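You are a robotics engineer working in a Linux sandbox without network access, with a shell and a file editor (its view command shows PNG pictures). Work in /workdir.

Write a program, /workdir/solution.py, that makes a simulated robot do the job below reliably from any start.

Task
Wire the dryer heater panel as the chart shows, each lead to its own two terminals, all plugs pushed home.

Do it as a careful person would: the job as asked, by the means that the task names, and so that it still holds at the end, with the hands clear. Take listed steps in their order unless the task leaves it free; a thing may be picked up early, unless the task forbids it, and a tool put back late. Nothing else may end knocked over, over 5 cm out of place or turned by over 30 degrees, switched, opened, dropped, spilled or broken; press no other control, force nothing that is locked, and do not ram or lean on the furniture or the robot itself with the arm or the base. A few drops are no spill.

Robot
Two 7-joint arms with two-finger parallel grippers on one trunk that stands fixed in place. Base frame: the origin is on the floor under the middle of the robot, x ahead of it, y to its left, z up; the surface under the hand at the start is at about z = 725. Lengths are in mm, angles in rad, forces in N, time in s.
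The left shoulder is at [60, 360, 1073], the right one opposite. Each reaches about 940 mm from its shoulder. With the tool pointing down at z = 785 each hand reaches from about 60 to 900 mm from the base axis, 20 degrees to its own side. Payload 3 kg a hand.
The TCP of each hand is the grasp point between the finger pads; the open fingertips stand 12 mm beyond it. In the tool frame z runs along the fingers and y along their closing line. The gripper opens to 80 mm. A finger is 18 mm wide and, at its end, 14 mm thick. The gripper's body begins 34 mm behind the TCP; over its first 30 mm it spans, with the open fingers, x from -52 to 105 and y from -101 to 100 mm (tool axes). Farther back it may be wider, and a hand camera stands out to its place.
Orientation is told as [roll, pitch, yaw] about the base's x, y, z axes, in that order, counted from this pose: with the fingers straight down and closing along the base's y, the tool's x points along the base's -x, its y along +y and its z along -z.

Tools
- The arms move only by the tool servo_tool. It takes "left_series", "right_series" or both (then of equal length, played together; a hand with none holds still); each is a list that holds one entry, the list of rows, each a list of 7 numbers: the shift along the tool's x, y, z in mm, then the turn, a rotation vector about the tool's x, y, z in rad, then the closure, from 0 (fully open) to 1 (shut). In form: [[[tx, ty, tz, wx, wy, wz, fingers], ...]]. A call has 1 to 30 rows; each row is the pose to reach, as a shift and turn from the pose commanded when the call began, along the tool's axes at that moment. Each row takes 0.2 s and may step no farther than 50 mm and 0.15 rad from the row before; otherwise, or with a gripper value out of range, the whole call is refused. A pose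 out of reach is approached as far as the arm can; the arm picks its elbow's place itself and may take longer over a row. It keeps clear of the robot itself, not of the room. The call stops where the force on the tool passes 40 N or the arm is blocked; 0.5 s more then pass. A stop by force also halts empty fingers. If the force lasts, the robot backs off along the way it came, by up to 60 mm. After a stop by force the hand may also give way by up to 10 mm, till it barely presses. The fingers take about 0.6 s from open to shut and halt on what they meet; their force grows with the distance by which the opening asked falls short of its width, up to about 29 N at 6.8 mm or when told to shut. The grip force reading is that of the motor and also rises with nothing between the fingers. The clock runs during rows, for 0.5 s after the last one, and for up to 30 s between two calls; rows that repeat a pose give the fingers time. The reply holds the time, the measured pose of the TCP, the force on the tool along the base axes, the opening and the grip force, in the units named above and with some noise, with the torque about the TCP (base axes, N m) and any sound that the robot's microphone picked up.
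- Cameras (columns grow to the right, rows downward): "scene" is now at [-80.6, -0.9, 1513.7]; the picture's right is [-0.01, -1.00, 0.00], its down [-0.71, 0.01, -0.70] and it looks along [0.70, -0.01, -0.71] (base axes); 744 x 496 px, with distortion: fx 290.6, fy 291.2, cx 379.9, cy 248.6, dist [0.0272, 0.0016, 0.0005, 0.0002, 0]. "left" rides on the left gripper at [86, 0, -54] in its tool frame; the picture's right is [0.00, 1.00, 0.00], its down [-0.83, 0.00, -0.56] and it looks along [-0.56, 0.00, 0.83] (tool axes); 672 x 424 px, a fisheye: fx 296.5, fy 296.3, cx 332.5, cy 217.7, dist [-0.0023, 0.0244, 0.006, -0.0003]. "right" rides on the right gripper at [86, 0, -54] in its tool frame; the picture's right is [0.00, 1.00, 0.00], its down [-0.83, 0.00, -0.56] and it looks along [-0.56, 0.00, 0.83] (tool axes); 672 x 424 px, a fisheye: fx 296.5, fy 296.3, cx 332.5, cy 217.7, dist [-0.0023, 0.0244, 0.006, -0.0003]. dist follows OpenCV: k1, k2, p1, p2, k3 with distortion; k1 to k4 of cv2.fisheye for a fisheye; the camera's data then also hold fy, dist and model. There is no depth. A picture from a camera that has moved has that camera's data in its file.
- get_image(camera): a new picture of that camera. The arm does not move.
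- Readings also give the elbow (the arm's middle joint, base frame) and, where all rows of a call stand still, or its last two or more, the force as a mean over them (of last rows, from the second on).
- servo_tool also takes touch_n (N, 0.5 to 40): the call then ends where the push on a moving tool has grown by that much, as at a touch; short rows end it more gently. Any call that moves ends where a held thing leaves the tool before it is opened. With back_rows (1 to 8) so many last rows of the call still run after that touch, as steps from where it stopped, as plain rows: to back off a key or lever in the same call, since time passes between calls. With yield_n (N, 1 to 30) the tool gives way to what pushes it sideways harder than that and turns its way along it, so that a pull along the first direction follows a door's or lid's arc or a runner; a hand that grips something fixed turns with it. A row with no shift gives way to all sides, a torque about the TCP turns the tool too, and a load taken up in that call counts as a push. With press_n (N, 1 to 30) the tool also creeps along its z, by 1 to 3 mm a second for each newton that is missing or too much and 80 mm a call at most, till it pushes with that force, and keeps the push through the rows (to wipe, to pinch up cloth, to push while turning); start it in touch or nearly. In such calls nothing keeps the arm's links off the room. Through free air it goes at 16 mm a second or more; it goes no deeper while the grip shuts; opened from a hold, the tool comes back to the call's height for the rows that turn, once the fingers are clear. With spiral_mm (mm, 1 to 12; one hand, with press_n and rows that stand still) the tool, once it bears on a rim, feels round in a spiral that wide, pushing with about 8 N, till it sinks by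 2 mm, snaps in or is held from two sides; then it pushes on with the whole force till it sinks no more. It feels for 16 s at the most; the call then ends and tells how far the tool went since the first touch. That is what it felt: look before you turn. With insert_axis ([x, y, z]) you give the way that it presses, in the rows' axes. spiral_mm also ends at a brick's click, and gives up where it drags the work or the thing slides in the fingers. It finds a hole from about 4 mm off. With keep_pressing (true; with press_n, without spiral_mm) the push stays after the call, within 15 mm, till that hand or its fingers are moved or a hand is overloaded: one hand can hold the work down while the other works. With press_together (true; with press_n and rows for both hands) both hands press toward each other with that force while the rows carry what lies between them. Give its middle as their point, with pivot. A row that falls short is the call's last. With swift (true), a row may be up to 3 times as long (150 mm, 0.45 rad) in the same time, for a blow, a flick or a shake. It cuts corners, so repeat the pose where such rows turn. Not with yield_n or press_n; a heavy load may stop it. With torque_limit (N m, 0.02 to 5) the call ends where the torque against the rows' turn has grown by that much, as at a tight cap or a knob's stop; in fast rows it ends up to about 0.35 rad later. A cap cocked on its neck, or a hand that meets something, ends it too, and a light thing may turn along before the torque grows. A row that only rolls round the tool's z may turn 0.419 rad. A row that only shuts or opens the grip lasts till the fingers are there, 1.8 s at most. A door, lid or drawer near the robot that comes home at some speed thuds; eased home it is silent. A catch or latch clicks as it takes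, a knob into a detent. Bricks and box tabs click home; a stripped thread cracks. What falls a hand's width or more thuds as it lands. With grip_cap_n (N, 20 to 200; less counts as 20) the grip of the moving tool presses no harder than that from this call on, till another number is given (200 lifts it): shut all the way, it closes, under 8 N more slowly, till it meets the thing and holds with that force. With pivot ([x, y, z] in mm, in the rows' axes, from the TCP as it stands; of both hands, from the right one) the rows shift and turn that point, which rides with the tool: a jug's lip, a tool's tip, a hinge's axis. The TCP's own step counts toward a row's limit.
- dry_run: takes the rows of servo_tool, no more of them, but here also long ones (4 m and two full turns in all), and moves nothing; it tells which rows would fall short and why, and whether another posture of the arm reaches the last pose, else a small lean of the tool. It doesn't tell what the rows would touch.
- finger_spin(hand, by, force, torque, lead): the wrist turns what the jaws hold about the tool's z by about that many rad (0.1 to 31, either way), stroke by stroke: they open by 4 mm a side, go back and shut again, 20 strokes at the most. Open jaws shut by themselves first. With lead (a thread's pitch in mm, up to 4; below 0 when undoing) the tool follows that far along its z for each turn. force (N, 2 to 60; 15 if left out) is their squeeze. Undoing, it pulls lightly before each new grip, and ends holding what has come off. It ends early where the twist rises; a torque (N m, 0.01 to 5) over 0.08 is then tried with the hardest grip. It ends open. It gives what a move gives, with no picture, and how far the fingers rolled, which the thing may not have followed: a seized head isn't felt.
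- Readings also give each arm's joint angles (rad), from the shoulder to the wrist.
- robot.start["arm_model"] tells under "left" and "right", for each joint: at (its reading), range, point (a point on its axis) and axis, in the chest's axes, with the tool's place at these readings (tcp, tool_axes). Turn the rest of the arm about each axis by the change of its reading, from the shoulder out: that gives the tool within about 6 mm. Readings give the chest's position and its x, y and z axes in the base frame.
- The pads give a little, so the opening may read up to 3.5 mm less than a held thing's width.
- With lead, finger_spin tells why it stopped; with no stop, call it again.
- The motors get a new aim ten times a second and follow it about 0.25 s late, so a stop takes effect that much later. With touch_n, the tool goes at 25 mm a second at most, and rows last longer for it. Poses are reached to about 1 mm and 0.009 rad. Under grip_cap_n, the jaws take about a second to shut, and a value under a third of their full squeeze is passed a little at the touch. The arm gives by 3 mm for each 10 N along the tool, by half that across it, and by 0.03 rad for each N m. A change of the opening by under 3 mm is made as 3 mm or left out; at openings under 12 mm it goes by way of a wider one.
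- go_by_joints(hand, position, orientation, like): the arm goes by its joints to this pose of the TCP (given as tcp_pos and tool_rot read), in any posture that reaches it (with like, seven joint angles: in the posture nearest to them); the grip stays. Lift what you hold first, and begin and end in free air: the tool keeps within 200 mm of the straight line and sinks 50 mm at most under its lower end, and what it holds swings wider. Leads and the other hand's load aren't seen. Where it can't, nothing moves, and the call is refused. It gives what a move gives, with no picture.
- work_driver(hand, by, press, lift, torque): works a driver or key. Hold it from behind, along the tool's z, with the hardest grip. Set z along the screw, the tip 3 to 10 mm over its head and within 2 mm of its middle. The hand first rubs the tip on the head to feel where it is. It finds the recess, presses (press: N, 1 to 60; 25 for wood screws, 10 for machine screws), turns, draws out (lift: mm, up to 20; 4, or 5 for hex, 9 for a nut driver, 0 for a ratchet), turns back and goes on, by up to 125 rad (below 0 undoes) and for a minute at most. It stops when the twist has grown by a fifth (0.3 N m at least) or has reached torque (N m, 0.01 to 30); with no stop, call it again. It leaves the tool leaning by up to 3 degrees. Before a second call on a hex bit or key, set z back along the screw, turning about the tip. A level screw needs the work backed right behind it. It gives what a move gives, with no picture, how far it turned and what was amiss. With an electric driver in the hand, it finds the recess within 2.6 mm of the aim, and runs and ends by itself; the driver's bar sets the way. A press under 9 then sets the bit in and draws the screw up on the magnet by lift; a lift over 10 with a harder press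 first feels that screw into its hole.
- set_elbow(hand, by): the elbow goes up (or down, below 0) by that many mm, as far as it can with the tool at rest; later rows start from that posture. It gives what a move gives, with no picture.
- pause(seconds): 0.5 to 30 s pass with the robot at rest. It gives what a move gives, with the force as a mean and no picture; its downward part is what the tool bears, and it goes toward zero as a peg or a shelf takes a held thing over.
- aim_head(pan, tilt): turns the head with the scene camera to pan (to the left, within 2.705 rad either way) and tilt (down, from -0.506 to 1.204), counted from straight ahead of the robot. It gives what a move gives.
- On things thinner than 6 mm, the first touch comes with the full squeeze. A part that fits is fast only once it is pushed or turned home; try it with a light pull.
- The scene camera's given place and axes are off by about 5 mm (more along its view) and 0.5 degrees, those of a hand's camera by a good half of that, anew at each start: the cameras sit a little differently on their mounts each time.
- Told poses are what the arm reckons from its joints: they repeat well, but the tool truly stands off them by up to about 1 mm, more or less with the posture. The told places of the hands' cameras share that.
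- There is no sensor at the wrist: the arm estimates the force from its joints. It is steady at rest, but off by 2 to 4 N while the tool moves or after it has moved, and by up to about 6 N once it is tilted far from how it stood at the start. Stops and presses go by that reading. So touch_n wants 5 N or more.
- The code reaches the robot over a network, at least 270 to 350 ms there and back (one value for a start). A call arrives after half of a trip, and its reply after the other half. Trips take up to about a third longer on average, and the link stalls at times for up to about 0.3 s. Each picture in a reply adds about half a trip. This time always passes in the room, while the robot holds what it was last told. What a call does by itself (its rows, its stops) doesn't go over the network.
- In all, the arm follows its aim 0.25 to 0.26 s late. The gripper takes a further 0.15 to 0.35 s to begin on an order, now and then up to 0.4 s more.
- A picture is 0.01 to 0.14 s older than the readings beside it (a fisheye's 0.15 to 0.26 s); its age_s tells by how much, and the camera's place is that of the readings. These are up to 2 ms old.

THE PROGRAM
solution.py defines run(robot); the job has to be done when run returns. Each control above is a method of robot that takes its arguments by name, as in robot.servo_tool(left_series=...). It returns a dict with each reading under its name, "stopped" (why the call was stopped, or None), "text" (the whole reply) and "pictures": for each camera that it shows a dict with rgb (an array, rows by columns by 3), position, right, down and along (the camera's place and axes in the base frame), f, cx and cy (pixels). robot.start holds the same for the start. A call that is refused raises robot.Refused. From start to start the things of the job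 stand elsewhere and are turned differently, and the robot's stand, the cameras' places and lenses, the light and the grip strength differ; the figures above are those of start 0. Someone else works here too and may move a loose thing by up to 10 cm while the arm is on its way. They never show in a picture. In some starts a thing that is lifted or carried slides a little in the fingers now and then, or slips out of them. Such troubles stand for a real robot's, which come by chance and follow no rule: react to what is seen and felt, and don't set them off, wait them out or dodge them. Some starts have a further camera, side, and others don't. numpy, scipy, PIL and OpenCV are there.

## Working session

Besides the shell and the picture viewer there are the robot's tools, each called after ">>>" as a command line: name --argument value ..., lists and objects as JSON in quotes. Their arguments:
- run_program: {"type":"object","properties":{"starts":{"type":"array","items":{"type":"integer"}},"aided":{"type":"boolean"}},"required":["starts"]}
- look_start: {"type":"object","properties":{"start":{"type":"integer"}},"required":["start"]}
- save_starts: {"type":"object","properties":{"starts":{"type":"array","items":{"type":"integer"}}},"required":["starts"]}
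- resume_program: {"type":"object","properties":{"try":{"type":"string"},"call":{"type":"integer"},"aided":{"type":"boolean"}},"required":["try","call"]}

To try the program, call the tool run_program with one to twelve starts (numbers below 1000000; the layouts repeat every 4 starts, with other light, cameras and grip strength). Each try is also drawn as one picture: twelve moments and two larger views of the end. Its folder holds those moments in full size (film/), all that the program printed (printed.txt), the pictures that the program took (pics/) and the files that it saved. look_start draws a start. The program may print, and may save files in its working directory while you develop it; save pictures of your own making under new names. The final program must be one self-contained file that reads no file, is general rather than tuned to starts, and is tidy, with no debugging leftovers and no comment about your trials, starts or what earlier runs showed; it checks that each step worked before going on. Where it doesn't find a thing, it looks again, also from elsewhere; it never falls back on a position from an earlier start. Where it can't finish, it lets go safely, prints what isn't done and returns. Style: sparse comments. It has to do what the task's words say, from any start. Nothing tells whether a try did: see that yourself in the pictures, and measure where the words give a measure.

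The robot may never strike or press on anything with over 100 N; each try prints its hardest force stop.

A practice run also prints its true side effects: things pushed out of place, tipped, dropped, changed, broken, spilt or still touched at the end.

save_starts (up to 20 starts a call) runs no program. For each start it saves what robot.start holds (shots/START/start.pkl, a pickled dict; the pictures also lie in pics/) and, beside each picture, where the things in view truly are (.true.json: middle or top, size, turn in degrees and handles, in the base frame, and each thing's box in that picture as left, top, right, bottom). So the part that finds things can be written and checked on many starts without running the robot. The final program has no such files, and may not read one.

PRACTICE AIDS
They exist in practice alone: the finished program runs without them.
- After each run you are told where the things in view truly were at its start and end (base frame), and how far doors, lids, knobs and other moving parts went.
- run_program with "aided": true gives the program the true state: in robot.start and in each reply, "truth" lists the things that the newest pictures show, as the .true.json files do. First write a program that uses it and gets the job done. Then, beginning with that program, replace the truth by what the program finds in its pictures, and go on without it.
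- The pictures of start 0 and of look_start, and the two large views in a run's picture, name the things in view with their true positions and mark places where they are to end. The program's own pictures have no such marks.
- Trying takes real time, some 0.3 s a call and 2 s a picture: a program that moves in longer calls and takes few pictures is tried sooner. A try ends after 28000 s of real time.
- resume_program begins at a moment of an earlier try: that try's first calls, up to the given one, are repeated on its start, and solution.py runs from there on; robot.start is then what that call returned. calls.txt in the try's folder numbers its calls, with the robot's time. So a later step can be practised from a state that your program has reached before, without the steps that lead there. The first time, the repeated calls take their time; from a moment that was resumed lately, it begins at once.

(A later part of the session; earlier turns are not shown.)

```bash
cd /workdir; cat src/m6_job.py
```

```text
# ---------------------------------------------------------------------- job

# where the pin feels for the hole: (ahead, left) of the place sighted
PROBES = [(ahead - 0.5, 0) for ahead in (0, -2.8, 2.8, -5.6, 5.6, -8.4, 8.4)] + [
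    (ahead - 0.5, left) for ahead in (-1.5, 1.5, -4.5, 4.5) for left in (-2.2, 2.2)]


class Job:
    def __init__(self, robot):
        self.rig = Rig(robot)
        self.troubles = (Trouble, robot.Refused)
        self.panel = self.planner = None
        self.wiring = {}
        self.plugged = set()
        self.hang = {}  # for each hand that holds the lead: how far ahead and below its free end hangs
        self.upright = set()  # the hands that hold a plug ready for plugging in
        self.misses = 0

    def done(self):
        return [colour for colour, pair in self.wiring.items() if self.plugged.issuperset(pair)]

    def check_grips(self):
        """Bring up to date what the hands hold; returns whether all is as it was."""
        before = len(self.hang), len(self.upright)
        for hand in list(self.hang):
            if self.rig.gap(hand) < 0.9:
                self.release(hand, 22)
            elif self.rig.gap(hand) < 8.5 and hand in self.upright:
                self.upright.discard(hand)
        return before == (len(self.hang), len(self.upright))

    def confirm_grips(self):
        if not self.check_grips():
            raise Trouble("a plug slipped in the fingers")

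    def release(self, hand, opening):
        self.hang.pop(hand, None)
        self.upright.discard(hand)
        self.rig.fingers(hand, opening)

    # ---- places

    def stage(self):
        """Where plugs change hands: over the bare table in front of the panel."""
        return np.r_[(self.panel.centre - self.panel.R[:, 0] * 172)[:2], TABLE_Z + 70]

    def station(self, hand, back, up, facing, pitch):
        """A pose on the hand's own side of the stage, facing it."""
        yaw = -facing * SIDE[hand]
        return self.stage() - heading(yaw) * back + UP * up, attitude(yaw, pitch)

    def perch(self, hand):
        """The pose in which the free end of the hand's lead hangs at the stage."""
        return self.station(hand, *self.hang[hand], 90, 90)

    def rest(self, hand):
        return np.array([520.0, SIDE[hand] * 380, 1000]), attitude(-25 * SIDE[hand], 85)

    def park(self, hand):
        """Take an empty hand up, back and out of the other's way."""
        rig = self.rig
        p, R = rig.pose(hand)
        if norm(p - self.rest(hand)[0]) > 10:
            if p[2] < 940:
                back = p - R[:, 2] * 45
                rig.go(hand, (back, R), rig.arms[hand].within_reach(np.r_[back[:2], 950], R), step=12)
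            rig.go(hand, self.rest(hand))
            rig.swing(hand, self.rest(hand))

    # ---- looking

    def spot_panel(self):
        """Look over the table, from more places if need be, till the panel's pattern of holes is found."""
        rig = self.rig
        for ahead, aside, yaw, pitch, distance in ((760, 20, -15, 100, 310), (760, 120, -5, 105, 400),
                                                   (680, 60, -30, 100, 330), (820, 160, 0, 95, 340)):
            views = []
            for hand in HANDS:
                pose = viewpoint([ahead, aside * SIDE[hand], BLOCK_Z], yaw * SIDE[hand], pitch, distance)
                if rig.arms[hand].solve(*pose) is not None:
                    rig.swing(hand, pose)
                    views.append(rig.look(hand))
                    rig.swing(hand, self.rest(hand))
            for some in (views, views[:1], views[1:]):
                rough = some and find_panel(some)
                panel = rough and next(filter(None, (match_terminals(view, rough) for view in views)), None)
                if panel:
                    return panel
        raise Trouble("the panel was not found")

    def survey(self):
        """Find the panel, and calibrate both cameras on its terminals."""
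        rig, views = self.rig, []
        for hand in HANDS:
            rig.swing(hand, self.rest(hand))
        panel = self.spot_panel()
        for hand in HANDS:
            side = SIDE[hand]
            for aim, yaw, pitch, distance in (([0, 0], -20, 90, 280), ([0, 50], -75, 65, 220),
                                              ([0, 50], 20, 95, 220), ([-30, 70], -40, 110, 190)):
                pose = viewpoint(panel.centre + [aim[0], aim[1] * side, 0], yaw * side, pitch, distance)
                if rig.arms[hand].solve(*pose) is not None:
                    rig.swing(hand, pose)
                    views.append(rig.look(hand))
            rig.swing(hand, self.rest(hand))
        self.panel, rig.mount = calibrate(views, panel)

    def study_chart(self):
        """Read the chart until two pictures of it agree."""
        rig, readings = self.rig, []
        middle = self.panel.centre + self.panel.R @ [280, 0, 90]
        for views in (((0, 20, 52, 350), (0, -20, 50, 320)), ((20, 60, 58, 400), (-10, 120, 52, 350))):
            for hand in HANDS:
                for yaw, aside, pitch, distance in views:
                    target = middle + [0, aside * SIDE[hand], 10]
                    pose = viewpoint(target, -yaw * SIDE[hand], pitch, distance)
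                    if not self.wiring and rig.arms[hand].solve(*pose) is not None:
                        rig.swing(hand, pose)
                        reading = read_chart(rig.look(hand), middle)
                        self.wiring = reading if reading in readings else {}
                        readings += [reading] if reading else []
                self.park(hand)
        if not self.wiring:
            raise Trouble("the chart could not be read")
        self.planner = Planner(rig.arms, self.panel, self.wiring)

    def inspect(self):
        """Look at the panel from both sides, and strike off the plugs that are not in their terminals."""
        rig, views = self.rig, []
        for hand in HANDS:
            rig.fingers(hand, 80)
            rig.swing(hand, viewpoint(self.panel.centre + [0, 60 * SIDE[hand], 0], -10 * SIDE[hand], 95, 320))
            views.append(rig.look(hand))
            self.park(hand)
        self.plugged = {terminal for colour, pair in self.wiring.items() for terminal in pair
                        if terminal in self.plugged and seated(views, self.panel, terminal, colour)}

    # ---- lifting a lead from the table

    def hold_cost(self, hand, pose, opening, clutter):
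        tips = pose[0] + np.array([[x, y * (opening / 2 + 14), 0] for x in (-9, 9) for y in (-1, 1)]) @ pose[1].T
        return (self.rig.arms[hand].strain(*pose) + 12 * shortfall(self.panel.distance(tips).min(), 5)
                + 4 * min(1.5, shortfall(clearance(pose, clutter, opening).min(initial=99), 5))
                + 0.3 * self.planner.hazard(pose, self.done(), opening))

    def best_hold(self, hand, top, lead):
        """(pose, distance from the plug, things around) of the best way to take a lead, or None."""
        clutter, best = top.clutter(lead), (12, None)
        for point, yaw, inward in lead.holds():
            pose = np.r_[point, TABLE_Z + 13], attitude(yaw)
            cost = 1.5 * (inward > 0) + inward / 60 + abs(yaw) / 180
            cost += self.hold_cost(hand, pose, 18 if inward else 26, clutter)
            best = min(best, (cost, (pose, inward, clutter)), key=price)
        return best[1]

    def find_lead(self, colour):
        """The hand that is to lift this lead, and its hold."""
        rig = self.rig
        for ahead, aside, yaw, pitch in ((-15, 320, -5, 105), (-150, 90, -60, 105), (60, 400, 25, 110),
                                         (170, 120, -30, 100)):
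            for hand in HANDS:
                middle = self.panel.centre + [ahead, SIDE[hand] * aside, TABLE_Z - BLOCK_Z]
                pose = viewpoint(middle, yaw * SIDE[hand], pitch, 320)
                if rig.arms[hand].solve(*pose) is None:
                    continue
                rig.fingers(hand, 80)
                rig.swing(hand, pose)
                top = TableTop(rig.look(hand), self.panel, middle, (250, 260))
                lead = top.lead(colour)
                hold = lead and self.best_hold(hand, top, lead)
                if hold:
                    return hand, hold
                rig.swing(hand, self.rest(hand))
        raise Trouble(f"the {colour} lead was not found")

    def grasp(self, hand, colour, pose):
        """Look at the lead from close by and grip it; returns the hold."""
        rig = self.rig
        rig.opening[hand] = 80
        for _ in range(4):
            rig.go(hand, shifted(pose, UP * 150))
            top = TableTop(rig.look(hand), self.panel, pose[0] - pose[1][:, 0] * 40, (160, 160))
            lead = top.lead(colour, 70)
            hold = lead and self.best_hold(hand, top, lead)
            if not hold:
                raise Trouble(f"the {colour} lead is no longer where it was")
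            moved, (pose, inward, _) = norm(hold[0][0] - pose[0]), hold
            if moved < 25:
                break
        rig.opening[hand] = 18 if inward else 26
        rig.go(hand, shifted(pose, UP * 150), shifted(pose, UP * 20), step=20)
        touched = rig.move({hand: [shifted(pose, UP * (-3 if inward else 1.7))]}, step=0.8 if inward else 1.5, touch_n=12)
        if touched or inward:
            rig.ease_off(hand, 0.4)
        if rig.pose(hand)[0][2] > pose[0][2] + 5:
            raise Trouble(f"a finger met something above the {colour} lead")
        if not inward:
            rig.fingers(hand, 15)
        gap = rig.fingers(hand, 0)
        if not (0.9 < gap < 3.5 if inward else 8.5 < gap < 13.5):
            self.release(hand, 26)
            raise Trouble(f"the fingers missed the {colour} lead")
        return hold

    def drag_clear(self, hand, pose, inward, clutter):
        """Draw a lead by its cord to where the fingers have room for its plug; returns the hold expected there."""
        plug = shifted(pose, pose[1][:, 0] * inward)
        ways = [heading(way) * length for way in range(0, 360, 30) for length in (25, 45, 70)]
        way = min(ways, key=lambda way: self.hold_cost(hand, shifted(plug, way), 46, clutter) + norm(way) / 100
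                  + self.hold_cost(hand, shifted(pose, way), 26, clutter) + 20 * ((plug[0] + way)[0] < self.stage()[0]))
        self.rig.go(hand, shifted(pose, UP * 8), shifted(pose, way + UP * 8), shifted(pose, way + UP * 2), step=6)
        self.release(hand, 20)
        self.rig.go(hand, shifted(pose, way + UP * 60), step=15)
        return shifted(plug, way)

    def lift(self, colour):
        """Take a lead from the table by one end, if possible by its plug."""
        hand, (pose, _, _) = self.find_lead(colour)
        self.rig.swing(hand, shifted(pose, UP * 200))
        for drags_left in (2, 1, 0):
            pose, inward, clutter = self.grasp(hand, colour, pose)
            if not (inward and drags_left):
                break
            pose = self.drag_clear(hand, pose, inward, clutter)
        self.hang[hand] = 58, max(CORD + 24 - inward, 195) if inward else CORD + 4
        self.misses = 0

    def raise_to_stage(self, hand):
        rig, place = self.rig, self.perch(hand)
        p, R = rig.pose(hand)
        if norm(p[:2] - self.stage()[:2]) > 90:
            height = 1030 if p[2] < 760 else 1090
            above = rig.arms[hand].within_reach(np.r_[p[:2], height], R)
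            rig.move({hand: [above]}, step=18)
            rig.go(hand, (np.r_[place[0][0], p[1], height], R), step=18)
        rig.go(hand, place, step=18)

    def lay_down(self, hand):
        """Lay the hanging lead on the table beside the panel."""
        start = np.r_[(self.panel.centre + self.panel.R @ [0, 350 * SIDE[hand], 0])[:2], TABLE_Z]
        self.raise_to_stage(hand)
        course = (([-150, 0, 305], 90), ([110, 0, 305], 70), ([110, 0, 200], 80), ([50, 0, 110], 95),
                  ([-40, 0, 35], 110))
        poses = (self.rig.arms[hand].within_reach(start + place, attitude(0, pitch)) for place, pitch in course)
        self.rig.go(hand, *poses, step=15)
        self.release(hand, 30)
        self.park(hand)

    # ---- taking the hanging plug

    def locate(self, hand):
        """The hanging plug, from two pictures of this hand and one of the other; None if it is not seen."""
        rig = self.rig
        rig.opening[hand] = 80
        if norm(rig.pose(hand)[0] - self.stage()) > 200:
            rig.swing(hand, self.station(hand, 190, 140, 85, 80))
        for up in (70, 90, 60):
            watch, views = self.station(hand, 90, up, 85, 80), []
            for aside in (30, -30):
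                rig.go(hand, shifted(watch, watch[1][:, 1] * aside * SIDE[hand]), step=20)
                rig.wait(1 if views else 2.5)
                views.append(rig.look(hand))
            plug = Hanging([*views, rig.look(OTHER[hand])], self.stage())
            self.confirm_grips()
            if plug.found:
                return plug
        return None

    def reach_for(self, hand, plug, pitch, roll):
        """Put the open fingers round the hanging plug, leaning and keeping to one side to spare the cord.

        Returns by how much the gripper has pushed the plug away by its cord.
        """
        rig, (ahead, aside) = self.rig, approach(hand)
        R = turn(ahead * np.radians(roll) * SIDE[hand]) @ attitude(bearing(ahead), 90 - LEAN + pitch)
        goal = (plug.middle - R @ SEAT + aside * 11 - ahead * 0.8, R)
        lane = shifted(goal, aside * (5 + 3 * self.misses))
        if norm(rig.pose(hand)[0] - goal[0]) > 20:
            rig.go(hand, shifted(lane, -ahead * 60))
            if hand == "left":
                rig.lower_elbow(hand, 1260)  # turns the bulge of this forearm away from the other hand
            rig.go(hand, lane, step=8)
        rig.go(hand, goal, step=3)
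        rig.settle(hand, goal)
        rig.wait(1.5)
        return drift(plug.views[-1], rig.look(OTHER[hand]), plug.middle) @ ahead

    def take(self, hand, colour):
        """Grip the hanging plug pin down."""
        rig, (ahead, aside) = self.rig, approach(hand)
        plug = self.locate(hand) if self.misses < 3 else None
        pitch, roll = np.degrees(np.arcsin(plug.axis @ np.c_[ahead, aside])) if plug else (0, 0)
        if not (plug and plug.colour in (colour, None) and -42 < pitch < 20 and abs(roll) < 35):
            self.park(hand)
            self.lay_down(OTHER[hand])
            raise Trouble(f"no {colour} plug hung fit to be taken")
        pitch, roll = np.clip(pitch - np.clip(pitch, -6, 0), -24, 6), np.clip(10 + roll, 10, 25)
        self.misses += 1
        try:
            for _ in range(3):
                pushed = self.reach_for(hand, plug, pitch, roll)
                pitch = max(pitch - pushed, -30)
                if not 2.5 < pushed < 12:
                    break
            if pushed > 7 or not 8.5 < rig.fingers(hand, 0) < 13:
                raise Trouble("the fingers missed the hanging plug")
        except Trouble:
            self.release(hand, 80)
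            rig.go(hand, shifted(rig.pose(hand), -ahead * 60), step=15)
            raise
        self.hang[hand], self.misses = (46, 195), 0
        self.upright.add(hand)

    def carry(self, paths):
        """Move both hands with the lead between them, stopping if the cord comes taut."""
        self.rig.go_both(paths, step=15, touch_n=14)
        self.confirm_grips()

    def level(self):
        """Bring both hands level at the stage, with too little slack for the cord to loop over a gripper."""
        rig = self.rig
        low, high = sorted(HANDS, key=lambda hand: rig.pose(hand)[0][2])
        if max(norm(rig.pose(hand)[0][:2] - self.stage()[:2]) for hand in HANDS) > 120:
            rise = UP * max(930 - rig.pose(low)[0][2], 0)
            self.carry({hand: [shifted(rig.pose(hand), rise), self.station(hand, 78, 170, 80, 66)] for hand in HANDS})
        elif rig.pose(high)[0][2] > rig.pose(low)[0][2] + 120:
            more = 0.7 * (self.hang[high][1] - 195)
            back = shifted(rig.pose(low), self.panel.R @ [-25, (65 + more) * SIDE[low], 25])
            try:
                self.carry({low: [back, self.station(low, 80 + more, 120, 85, 66)],
                            high: [self.station(high, 65, 165 + more, 90, 80), self.station(high, 80 + more, 120, 85, 66)]})
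            except Trouble:
                if self.check_grips():
                    self.leave_to(high)
                raise

    def leave_to(self, keeper):
        """One hand rises; the other sinks and lets its end hang."""
        rig, other = self.rig, OTHER[keeper]
        rig.move({keeper: [self.station(keeper, 50, 190, 90, 66)], other: [self.station(other, 55, 45, 85, 70)]},
                 step=15, touch_n=18)
        self.confirm_grips()
        self.release(other, 80)
        rig.go_both({keeper: [self.perch(keeper)], other: [self.station(other, 90, 60, 85, 80)]}, step=10)

    # ---- plugging in

    def sight(self, hand, terminal, yaw):
        """Where to aim at the terminal, by what the camera shows of it and of the fingers."""
        socket, views = self.panel.sockets[terminal], []
        for height in (30, 12):
            self.rig.go(hand, holding(socket + UP * height, yaw), step=8, touch_n=14)
            views.append(self.rig.look(hand))
        offset = np.mean([finger_offset(view) for view in views])
        return socket + panel_shift(views, self.panel, socket) - heading(yaw + 90) * offset

    def probe(self, hand, level):
        """Set the pin down lightly; returns whether it sinks on under a little more force, as it does in a hole."""
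        rig, heights = self.rig, []
        rig.go(hand, shifted(level, UP * 8), step=10)
        rig.settle(hand, shifted(level, UP * 8))
        for force in (6, 12):
            if not rig.move({hand: [shifted(level, -UP * (force + 5))]}, step=1.0, touch_n=force):
                return False
            heights.append(rig.pose(hand)[0][2])
        return heights[0] - heights[1] > 0.9

    def press(self, hand, level, yaw, heard):
        """Push on a plug whose pin is in the hole, rocking it a little; returns whether it has snapped home.

        The arm gives way sideways under load, which would jam the pin, so each step takes that back.
        """
        rig = self.rig
        for ahead, force in ((0, 21), (1.5, 21), (-1.5, 21), (-3, 21), (3, 21), (0, 28)):
            for _ in range(6):
                astray = (rig.pose(hand)[0] - level[0] - heading(yaw) * ahead) * [1, 1, 0]
                missing = force - rig.force(hand)[2]
                if "snap" in rig.sounds[heard:]:
                    rig.nudge(hand, -UP * 8, touch_n=max(missing, 6))
                    return True
                if missing < 2.5 and norm(astray) < 0.5:
                    break
                rig.nudge(hand, -astray - UP * np.clip(0.4 * missing, -2, 3))
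        return "snap" in rig.sounds[heard:]

    def push_in(self, hand, terminal, yaw):
        """Find the hole with the pin, push the plug in till it snaps, and let it go."""
        rig, pushes = self.rig, 0
        socket, heard = self.sight(hand, terminal, yaw), len(rig.sounds)
        for ahead, left in PROBES:
            self.confirm_grips()
            level = holding(socket + heading(yaw) * ahead + heading(yaw + 90) * left, yaw)
            if self.probe(hand, level) or "snap" in rig.sounds[heard:]:
                pushes += 1
                if self.press(hand, level, yaw, heard):
                    self.plugged.add(terminal)
                    rig.ease_off(hand)
                    self.release(hand, 22)
                    return
            rig.go(hand, rig.pose(hand), (np.r_[rig.pose(hand)[0][:2], level[0][2] + 8], level[1]), step=5)
            if pushes == 2:
                break
        self.upright.discard(hand)
        raise Trouble(f"the plug did not go into terminal {terminal + 1}")

    def plug_first(self, colour):
        """Carry both plugs from the stage to the panel, and push one in."""
        first, terminal, yaw, waiting = self.planner.route(colour, self.done())
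        over = [holding(self.panel.sockets[terminal] + UP * height, yaw) for height in (150, 30)]
        self.level()
        self.carry({first: [self.station(first, 78, 170, 80, 66), *over],
                    OTHER[first]: [self.station(OTHER[first], 78, 170, 80, 66), shifted(waiting, UP * 60), waiting]})
        self.push_in(first, terminal, yaw)
        self.park(first)

    def plug_second(self, hand, terminal, mate):
        sockets = self.panel.sockets
        yaw = self.planner.stance(hand, terminal, self.done(), True)[1]
        height = np.clip(np.sqrt(max(165 ** 2 - norm(sockets[terminal] - sockets[mate]) ** 2, 0)) - PIN, 40, 95)
        self.rig.go(hand, holding(sockets[terminal] + UP * height, yaw), step=12)
        self.push_in(hand, terminal, yaw)
        self.park(hand)

    def unplug(self, terminal):
        """Pull a plug out again, so that its lead can be taken afresh."""
        rig, socket, done = self.rig, self.panel.sockets[terminal], self.done()
        hand = min(set(HANDS) - set(self.hang), key=lambda hand: self.planner.stance(hand, terminal, done))
        yaw = self.planner.stance(hand, terminal, done)[1]
        for other in self.hang:
            rig.go(other, shifted(rig.pose(other), UP * 50), self.planner.waiting(hand, terminal, yaw, 0, done)[1],
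                   step=12)
        grip = holding(socket - UP * PIN, yaw)
        behind = shifted(grip, -heading(yaw) * 22)
        rig.opening[hand] = 24
        rig.go(hand, shifted(behind, UP * 170))
        rig.go(hand, behind, grip, step=5, touch_n=12)
        self.plugged.discard(terminal)
        if not 8.5 < rig.fingers(hand, 0) < 13:
            self.release(hand, 24)
            raise Trouble(f"there is no plug in terminal {terminal + 1}")
        self.hang[hand] = 46, 195
        self.upright.add(hand)
        rig.go(hand, shifted(grip, UP * 30), step=3)

    # ---- the whole job

    def advance(self, colour):
        """Do the next step for this lead, whatever state it is in."""
        self.check_grips()
        held, pair = list(self.hang), self.wiring[colour]
        home = [terminal for terminal in pair if terminal in self.plugged]
        if home and self.upright:
            self.plug_second(held[0], sum(pair) - home[0], home[0])
        elif home:
            self.unplug(home[0])
        elif not held:
            self.lift(colour)
        elif len(held) == 1:
            self.raise_to_stage(held[0])
            self.take(OTHER[held[0]], colour)
        elif len(self.upright) < 2:
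            self.level()
            self.leave_to(max(held, key=lambda hand: hand in self.upright))
        else:
            self.plug_first(colour)

    def clear_hands(self):
        """Park the hands that hold nothing."""
        self.check_grips()
        for hand in sorted(set(HANDS) - set(self.hang), key=lambda hand: -self.rig.pose(hand)[0][2]):
            self.release(hand, max(self.rig.opening[hand], 22))
            self.park(hand)

    def attempt(self, step, *arguments):
        try:
            step(*arguments)
            return True
        except self.troubles as trouble:
            print("Setback:", trouble)
            return False

    def connect(self, colour):
        setbacks = 0
        while colour not in self.done() and setbacks < 8:
            if not self.attempt(self.advance, colour):
                setbacks += 1
                self.attempt(self.clear_hands)
        self.put_away()

    def put_away(self):
        """Lay down what is still held, and park both hands."""
        self.attempt(self.clear_hands)
        if len(self.hang) == 2:
            self.attempt(self.level)
        if len(self.hang) == 2 and not self.attempt(self.leave_to, "right"):
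            self.release("left", 30)
        self.attempt(self.clear_hands)
        for hand in list(self.hang):
            if not self.attempt(self.lay_down, hand):
                self.release(hand, 30)
        self.attempt(self.clear_hands)

    def work(self):
        for step in (self.survey, self.study_chart):
            if not any(self.attempt(step) for _ in range(3)):
                print("Not done: no lead is wired.")
                return
        for _ in range(3):
            for colour in self.planner.order(self.done()):
                self.connect(colour)
                self.attempt(self.inspect)
        missing = [colour for colour in self.wiring if colour not in self.done()]
        print(f"Not done: the {', '.join(missing)} lead." if missing else "All leads are plugged in as the chart shows.")


def run(robot):
    Job(robot).work()
```

```bash
cd /workdir; cat src/m0_head.py src/m1_arm.py src/m2_cam.py src/m4_rig.py src/m5_plan.py
```

```text
"""Wire the heater panel as its chart shows.

Each lead is lifted by one end. Each hand in turn takes the plug that hangs
down, so that both plugs end up pin down in the fingers; then the two are
pushed into their terminals one after the other.
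"""
import functools
import itertools
import re

import cv2
import numpy as np
from scipy import ndimage, optimize, sparse
from scipy.sparse import csgraph
from scipy.spatial import cKDTree
from scipy.spatial.transform import Rotation

HANDS = ("left", "right")
SIDE = {"left": 1, "right": -1}
OTHER = {"left": "right", "right": "left"}
UP = np.array([0.0, 0.0, 1.0])
TABLE_Z = 725.0


class Trouble(Exception):
    """A step did not work out."""


# ---------------------------------------------------------------- geometry

def unit(v):
    v = np.asarray(v, float)
    return v / (np.linalg.norm(v, axis=-1, keepdims=True) + 1e-12)


def norm(v):
    return np.linalg.norm(v, axis=-1)


def heading(yaw):
    return np.array([np.cos(np.radians(yaw)), np.sin(np.radians(yaw)), 0.0])


def bearing(v):
    return float(np.degrees(np.arctan2(v[1], v[0])))


def turn(vector):
    return cv2.Rodrigues(np.asarray(vector, float))[0]


def turn_vector(R):
    return Rotation.from_matrix(R).as_rotvec()


def attitude(yaw, pitch=90.0):
    """Tool axes with the fingers `pitch` degrees below level and the camera behind them."""
    ahead, s, c = heading(yaw), np.sin(np.radians(pitch)), np.cos(np.radians(pitch))
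    x, z = -UP * c - ahead * s, ahead * c - UP * s
    return np.column_stack([x, np.cross(z, x), z])


def between(a, b, share):
    return a[0] + (b[0] - a[0]) * share, a[1] @ turn(turn_vector(a[1].T @ b[1]) * share)


class Arm:
    """Kinematics of one arm."""

    REST = np.array([0.1, 0.5, 0.2, 1.9, 0.0, 1.0, -0.6])
    EASE = np.array([0.7, 0.2, 0.7, 0.1, 0.25, 0.5, 0.03])

    def __init__(self, start, hand):
        model = start["arm_model"][hand]
        axes, origin = np.array(start["chest axes"]).T, np.array(start["chest position"])
        self.at = np.array(model["at"])
        self.low, self.high = np.array(model["range"]).T
        self.points = np.array(model["point"]) @ axes.T + origin
        self.axes = unit(model["axis"]) @ axes.T
        self.tcp = axes @ np.array(model["tcp"]) + origin
        self.R = Rotation.from_matrix(axes @ np.array(model["tool_axes"]).T).as_matrix()
        self.cross = np.array([np.cross(np.eye(3), a) for a in self.axes])

    def forward(self, q):
        angle = (q - self.at)[:, None, None]
        turns = np.eye(3) + np.sin(angle) * self.cross + (1 - np.cos(angle)) * self.cross @ self.cross
        R, shift, points, axes = np.eye(3), np.zeros(3), np.zeros((7, 3)), np.zeros((7, 3))
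        for i in range(7):
            points[i], axes[i] = R @ self.points[i] + shift, R @ self.axes[i]
            R = R @ turns[i]
            shift = points[i] - R @ self.points[i]
        return R @ self.tcp + shift, R @ self.R, points, axes

    def solve(self, p, R):
        """An easy posture that reaches the pose, or None."""
        q, low, high = self.REST.copy(), self.low + 0.35, self.high - 0.35
        low[3] = 0.6
        for i in range(60):
            tcp, now, points, axes = self.forward(q)
            error = np.r_[(p - tcp) / 300, cv2.Rodrigues(R @ now.T)[0].ravel()]
            J = np.r_[np.cross(axes, tcp - points).T / 300, axes.T]
            over, weight = q - np.clip(q, low, high), min(1e5, 30 * 2.0 ** i)
            damping = self.EASE + 20 * (over != 0) + 0.5 + 0.05 * weight * norm(error)
            step = np.linalg.solve(weight * J.T @ J + np.diag(damping),
                                   weight * J.T @ error - self.EASE * (q - self.REST) - 20 * over)
            size = np.abs(step).max() + 1e-12
            q = np.clip(q + step * min(1, 0.4 / size), self.low + 0.03, self.high - 0.03)
            if i > 12 and size < 2e-3:
                break
        return q if norm(error) < 2e-3 else None

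    def strain(self, p, R):
        """How near to its limits the arm is in this pose; inf if out of reach."""
        q = self.solve(p, R)
        if q is None:
            return np.inf
        room = np.minimum(q - self.low, self.high - q)
        room[3] = min(room[3], q[3] - 0.45)
        return float(np.sum(np.maximum(0, 0.45 - room) ** 2) * 10 + 0.1 * self.EASE @ (q - self.REST) ** 2)

    def within_reach(self, p, R):
        """The pose, drawn in toward the robot as far as is needed to reach it with ease."""
        for back in range(0, 200, 15):
            q = self.solve(p - [back, 0, 0], R)
            if q is not None and q[3] > 0.65:
                return p - [back, 0, 0], R
        return p, R

    def links(self, p, R):
        """Points along the forearm and the wrist in this pose."""
        q = self.solve(p, R)
        points = self.forward(self.REST if q is None else q)[2]
        corners = np.array([points[3], points[4], p - R[:, 2] * 207, points[6]])
        return np.linspace(corners[:-1], corners[1:], 8).reshape(-1, 3)


def hull(gap):
    """The gripper as boxes (low corner, high corner) in the tool frame."""
    tip, root = gap / 2 + 14, gap / 2 + 27
    return np.array([[[-9, -tip, -5], [9, tip, 12]], [[-10, -root, -34], [10, root, -5]],
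                     [[-21, -101, -100], [21, 101, -34]], [[-52, -16, -81], [-21, 16, -42]],
                     [[72, -15, -79], [100, 15, -46]], [[21, -15, -100], [107, 15, -62]],
                     [[-46, -46, -290], [46, 46, -100]]], float)


def clearance(pose, points, gap=12.0):
    """Signed distance of each point from the gripper."""
    boxes, local = hull(gap), ((points - pose[0]) @ pose[1])[:, None]
    out = np.maximum(boxes[:, 0] - local, local - boxes[:, 1])
    return (norm(np.maximum(out, 0)) + np.minimum(out.max(-1), 0)).min(-1)


def skin(pose, gap=12.0):
    """Points on the edges of the gripper's boxes."""
    shares = np.array([s for s in itertools.product(np.linspace(0, 1, 5), repeat=3)
                       if sum(v in (0, 1) for v in s) >= 2])
    boxes = hull(gap)[:, None]
    return (boxes[:, :, 0] + shares * (boxes[:, :, 1] - boxes[:, :, 0])).reshape(-1, 3) @ pose[1].T + pose[0]


def hands_apart(a, b):
    return min(clearance(a, skin(b)).min(), clearance(b, skin(a)).min())


# ------------------------------------------------------------------ cameras

CAMERA_AT = np.array([86.0, 0.0, -54.0])
CAMERA_ALONG = unit([-0.56, 0.0, 0.83])


def viewpoint(target, yaw, pitch, distance):
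    R = attitude(yaw, pitch)
    return np.asarray(target, float) - R @ (CAMERA_AT + CAMERA_ALONG * distance), R


class View:
    """One picture of a hand's fisheye camera."""

    def __init__(self, picture, hand, pose, mount=np.zeros(6)):
        self.hand, self.pose, self.rgb = hand, pose, np.ascontiguousarray(picture["rgb"])
        self.told_p = np.array(picture["position"], float)
        self.told_R = Rotation.from_matrix(np.c_[picture["right"], picture["down"], picture["along"]]).as_matrix()
        self.focal = np.array([picture["f"], picture.get("fy", picture["f"])])
        self.centre = np.array([picture["cx"], picture["cy"]])
        self.lens = np.r_[picture["dist"][3::-1], 1.0]
        self.remount(mount)

    def remount(self, mount):
        """Correct the camera's told place by a shift and a turn in its own axes."""
        self.p, self.R = self.told_p + self.told_R @ mount[:3], self.told_R @ turn(mount[3:])

    def project(self, points):
        v = (np.asarray(points, float) - self.p) @ self.R
        r = np.hypot(v[..., 0], v[..., 1]) + 1e-9
        angle = np.arctan2(r, v[..., 2])
        return v[..., :2] * (angle * np.polyval(self.lens, angle ** 2) / r)[..., None] * self.focal + self.centre

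    def ray(self, pixels):
        m = (np.asarray(pixels, float) - self.centre) / self.focal
        angle = r = norm(m) + 1e-9
        for _ in range(10):
            angle = r / np.polyval(self.lens, angle ** 2)
        return np.concatenate([m * (np.sin(angle) / r)[..., None], np.cos(angle)[..., None]], -1) @ self.R.T

    def on_level(self, pixels, z):
        ray = self.ray(pixels)
        return self.p + ray * ((z - self.p[2]) / ray[..., 2])[..., None]

    def sees(self, points):
        """Whether the points are in the picture and clear of the open gripper."""
        u, v = np.moveaxis((self.project(points) - self.centre) / self.focal, -1, 0)
        fingers = (v > 0.2) & (np.abs(u) > 0.3)
        return (np.hypot(u, v) < 1.08) & (v > -0.69) & (v < 0.5) & ~fingers

    def sample(self, points, image=None):
        """The picture's values at a grid of points in space."""
        pixels = self.project(points).astype(np.float32)
        return cv2.remap(self.rgb if image is None else image, pixels, None, cv2.INTER_LINEAR)


# ------------------------------------------------------------------- motion

class Rig:
    """The robot, with moves given as poses in the base frame."""

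    DOWN = np.diag([-1.0, 1.0, -1.0])

    def __init__(self, robot):
        self.robot, self.reading = robot, robot.start
        self.arms = {h: Arm(robot.start, h) for h in HANDS}
        self.opening = {h: 80.0 for h in HANDS}
        self.mount = {h: np.zeros(6) for h in HANDS}
        self.aim = {h: self.pose(h) for h in HANDS}
        self.sounds = []

    def call(self, name, **arguments):
        reply = getattr(self.robot, name)(**arguments)
        if "left_tcp_pos" in reply:
            self.reading = reply
        self.sounds += re.findall(r"snap|pop", " ".join(re.findall(r"heard.*", reply["text"])))
        return reply

    def pose(self, hand):
        R = Rotation.from_euler("xyz", self.reading[hand + "_tool_rot"]).as_matrix() @ self.DOWN
        return np.array(self.reading[hand + "_tcp_pos"], float), R

    def gap(self, hand):
        return self.reading[hand + "_finger_gap"]

    def force(self, hand):
        return np.array(self.reading[hand + "_contact_force"], float)

    def look(self, hand):
        picture = self.call("get_image", camera=hand)["pictures"][hand]
        return View(picture, hand, self.pose(hand), self.mount[hand])

    def wait(self, seconds):
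        self.call("pause", seconds=seconds)

    def origin(self, hand):
        """The pose that rows count from: the last aim where a load holds the hand off it."""
        return self.aim[hand] if norm(self.aim[hand][0] - self.pose(hand)[0]) > 2.5 else self.pose(hand)

    def play(self, tracks, **options):
        series = {}
        for hand, track in tracks.items():
            p0, R0 = self.origin(hand)
            closure = 1 - self.opening[hand] / 80
            series[hand + "_series"] = [[np.r_[R0.T @ (p - p0), turn_vector(R0.T @ R), closure].tolist()
                                         for p, R in track]]
        reply = self.call("servo_tool", **series, **options)
        short = "out of reach" in reply["text"] and any(self.miss(h, tracks[h][-1]) > 3 for h in tracks)
        stopped = reply["stopped"] or ("it fell short" if short else None)
        for hand, track in tracks.items():
            self.aim[hand] = self.pose(hand) if stopped else track[-1]
        return stopped

    def move(self, paths, step=30.0, **options):
        """Lead one or both hands through equally many poses; returns why it stopped, if it did."""
        tracks, last = {h: [] for h in paths}, {h: self.origin(h) for h in paths}
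        for goals in zip(*paths.values()):
            goals = dict(zip(paths, goals))
            rows = max(max(norm(goals[h][0] - last[h][0]) / step,
                           norm(turn_vector(last[h][1].T @ goals[h][1])) / 0.11) for h in paths)
            for share in np.linspace(0, 1, int(rows) + 2)[1:]:
                for h in paths:
                    tracks[h].append(between(last[h], goals[h], share))
            last = goals
        for first in range(0, len(tracks[next(iter(paths))]), 30):
            part = {h: track[first:first + 30] for h, track in tracks.items()}
            stopped = self.play(part, **options)
            if stopped:
                return stopped
        return None

    def miss(self, hand, pose):
        p, R = self.pose(hand)
        return norm(p - pose[0]) + 60 * norm(turn_vector(R.T @ pose[1]))

    def go(self, hand, *poses, **options):
        stopped = self.move({hand: poses}, **options)
        if stopped:
            raise Trouble(f"the {hand} hand was stopped: {stopped}")

    def go_both(self, paths, **options):
        stopped = self.move(paths, **options)
        if stopped:
            raise Trouble(f"the hands were stopped: {stopped}")

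    def nudge(self, hand, by, **options):
        self.move({hand: [shifted(self.origin(hand), by)]}, step=1.5, **options)

    def ease_off(self, hand, rise=0.0):
        """Stop pressing on what the hand has met."""
        self.nudge(hand, self.pose(hand)[0] - self.aim[hand][0] + UP * rise)

    def settle(self, hand, pose):
        for _ in range(3):
            if norm(self.pose(hand)[0] - pose[0]) < 0.45:
                break
            self.go(hand, pose)

    def swing(self, hand, pose):
        """Go by the joints, which also brings the arm into an easy posture."""
        posture = self.arms[hand].solve(*pose)
        if posture is None:
            raise Trouble(f"a pose is out of the {hand} hand's reach")
        angles = Rotation.from_matrix(pose[1] @ self.DOWN).as_euler("xyz")
        try:
            self.call("go_by_joints", hand=hand, position=pose[0].tolist(), orientation=angles.tolist(),
                      like=posture.tolist())
            self.aim[hand] = self.pose(hand)
        except self.robot.Refused:
            self.go(hand, pose)
        if self.miss(hand, pose) > 10:
            raise Trouble(f"the {hand} hand did not arrive")

    def lower_elbow(self, hand, height):
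        excess = self.reading[hand + "_elbow"][2] - height
        if excess > 8:
            self.call("set_elbow", hand=hand, by=-excess)

    def fingers(self, hand, opening):
        self.opening[hand] = opening
        if self.play({hand: [self.origin(hand)]}):
            self.play({hand: [self.origin(hand)]})
        for _ in range(3):
            gap = self.gap(hand)
            if abs(gap - opening) < 2 or (opening == 0 and gap < 14):
                break
            self.wait(0.5)
        return self.gap(hand)


# ----------------------------------------------------------------- planning

LEAN = 26.0
SEAT = np.array([0.5, 0.0, 8.8])


def holding(tip, yaw):
    """The pose of a hand that holds a plug upright with its tip at this point."""
    R = attitude(yaw, 92.5 - LEAN)
    return tip + UP * NOSE - R @ SEAT, R


def approach(hand):
    """The way that a hand goes to a hanging plug, and the side of it that the hand keeps to."""
    yaw = -85 * SIDE[hand]
    return heading(yaw), -heading(yaw + 90) * SIDE[hand]


def shortfall(distance, wanted):
    return np.maximum(0, 1 - np.asarray(distance) / wanted) ** 2


def price(option):
    return option[0]


def shifted(pose, by):
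    return pose[0] + by, pose[1]


def arches(a, b):
    """Courses that a cord between two terminals may take, from upright to fallen over either way."""
    share, flop = np.linspace(0, 1, 17)[:, None], np.radians(np.arange(-75, 76, 25))[:, None, None]
    rise = 1.75 * np.sqrt(max(CORD ** 2 - 1.1 * norm(b - a) ** 2, 0)) * share * (1 - share)
    sideways = unit(np.cross(UP, b - a))
    return a + (b - a) * share ** 2 * (3 - 2 * share) + UP * 33 + rise * (UP * np.cos(flop) + sideways * np.sin(flop))


class Planner:
    """Chooses the order of the leads and how the hands stand, to keep clear of what is plugged already."""

    YAWS = np.arange(-110, 41, 10)

    def __init__(self, arms, panel, wiring):
        self.arms, self.sockets, self.wiring = arms, panel.sockets, wiring
        self.cords = {colour: arches(*self.sockets[list(pair)]) for colour, pair in wiring.items()}
        self.ease, self.hazards, self.as_second = {}, {}, {}
        for (colour, pair), hand in itertools.product(wiring.items(), HANDS):
            for terminal, mate in (pair, pair[::-1]):
                key, yaws = (hand, terminal), SIDE[hand] * self.YAWS
                poses = [holding(self.sockets[terminal] - UP * PIN, yaw) for yaw in yaws]
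                self.ease[key] = np.array([arms[hand].strain(*pose) for pose in poses])
                self.hazards[key] = {c: np.array([self.hazard(pose, [c]) for pose in poses])
                                     for c in wiring if c != colour}
                away = unit(self.sockets[terminal] - self.sockets[mate])
                self.as_second[key] = np.array([self.bump(pose, mate) + 2 * max(0, away @ heading(yaw))
                                                for pose, yaw in zip(poses, yaws)])

    def bump(self, pose, terminal, gap=20):
        """Cost of the gripper coming near a seated plug."""
        room = clearance(pose, self.sockets[terminal] + np.outer([4, 14, 24, 33], UP), gap) - [6, 6, 6, 2]
        return 5 * shortfall(room, 6).sum() + 0.2 * shortfall(room, 20).sum()

    def hazard(self, pose, colours, gap=20):
        """Cost of bumping these leads, or of getting the camera under their cords."""
        cost, back = 0, unit(pose[1][:, 0] * [1, 1, 0])
        for colour in colours:
            cords = self.cords[colour]
            behind, aside, above = np.moveaxis((cords - pose[0]) @ np.c_[back, np.cross(UP, back), UP], -1, 0)
            cost += 20 * ((behind > 45) & (behind < 150) & (np.abs(aside) < 32) & (above > -10)).any(1).mean()
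            cost += 0.02 * shortfall(clearance(pose, cords.reshape(-1, 3), gap), 15).sum()
            cost += sum(self.bump(pose, terminal, gap) for terminal in self.wiring[colour])
        return cost

    def stance(self, hand, terminal, done, second=False):
        """Cost and yaw of the best way for a hand to stand over a terminal."""
        key = hand, terminal
        costs = self.ease[key] + sum(self.hazards[key][c] for c in done) + second * self.as_second[key]
        return costs.min(), SIDE[hand] * float(self.YAWS[costs.argmin()])

    def ways(self, colour, done):
        """(cost, first hand, its terminal and yaw, the other's yaw), best first."""
        found, pair = [], self.wiring[colour]
        for first, (a, b) in itertools.product(HANDS, (pair, pair[::-1])):
            (cost, yaw), (more, later) = self.stance(first, a, done), self.stance(OTHER[first], b, done, True)
            crossed = SIDE[first] * (self.sockets[b] - self.sockets[a])[1] > 30
            found.append((cost + more + 1.5 * crossed, first, a, yaw, later))
        return sorted(found)

    def order(self, done):
        """The remaining leads, in the order that is least in its own way."""
        @functools.cache
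        def rest(done):
            options = [(0, ())] * (len(done) == len(self.wiring))
            for colour in set(self.wiring) - done:
                cost, later = rest(done | {colour})
                options.append((cost + self.ways(colour, done)[0][0], (colour, *later)))
            return min(options)
        return rest(frozenset(done))[1]

    def arms_apart(self, poses):
        links = {hand: self.arms[hand].links(*poses[hand]) for hand in HANDS}
        return min(hands_apart(*poses.values()), norm(links["left"][:, None] - links["right"]).min() - 150,
                   *(clearance(poses[hand], links[OTHER[hand]]).min() - 70 for hand in HANDS))

    def waiting(self, first, terminal, yaw, later, done):
        """Cost and pose of the best place for the second hand to wait in while the first plug goes in."""
        socket, second, side = self.sockets[terminal], OTHER[first], SIDE[first]
        over, options = [holding(socket + UP * h, yaw) for h in (-PIN, 40)], []
        for way, facing in itertools.product(range(-30, 61, 15), range(20, 101, 20)):
            toward = heading(-side * (90 + way))
            pose = holding(socket + toward * 130 + UP * 90, side * facing)
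            cost = 20 * shortfall(min(hands_apart(o, pose) for o in over), 70) + self.hazard(pose, done)
            cost += 0.3 * max(0, -toward @ heading(yaw)) + 0.3 * (1 + toward @ heading(side * facing))
            options.append((cost + abs(side * facing - later) / 300, pose))
        options = [(cost + 20 * shortfall(self.arms_apart({first: over[0], second: pose}), 70)
                    + self.arms[second].strain(*pose), pose) for cost, pose in sorted(options, key=price)[:8]]
        return min(options, key=price)

    def route(self, colour, done):
        """The hand that goes first, its terminal and yaw, and the pose that the other waits in."""
        best = (np.inf, None)
        for cost, first, a, yaw, later in self.ways(colour, done):
            if cost < best[0]:
                more, pose = self.waiting(first, a, yaw, later, done)
                best = min(best, (cost + more, (first, a, yaw, pose)), key=price)
        if best[1] is None:
            raise Trouble(f"the {colour} lead's terminals are out of reach")
        return best[1]
```

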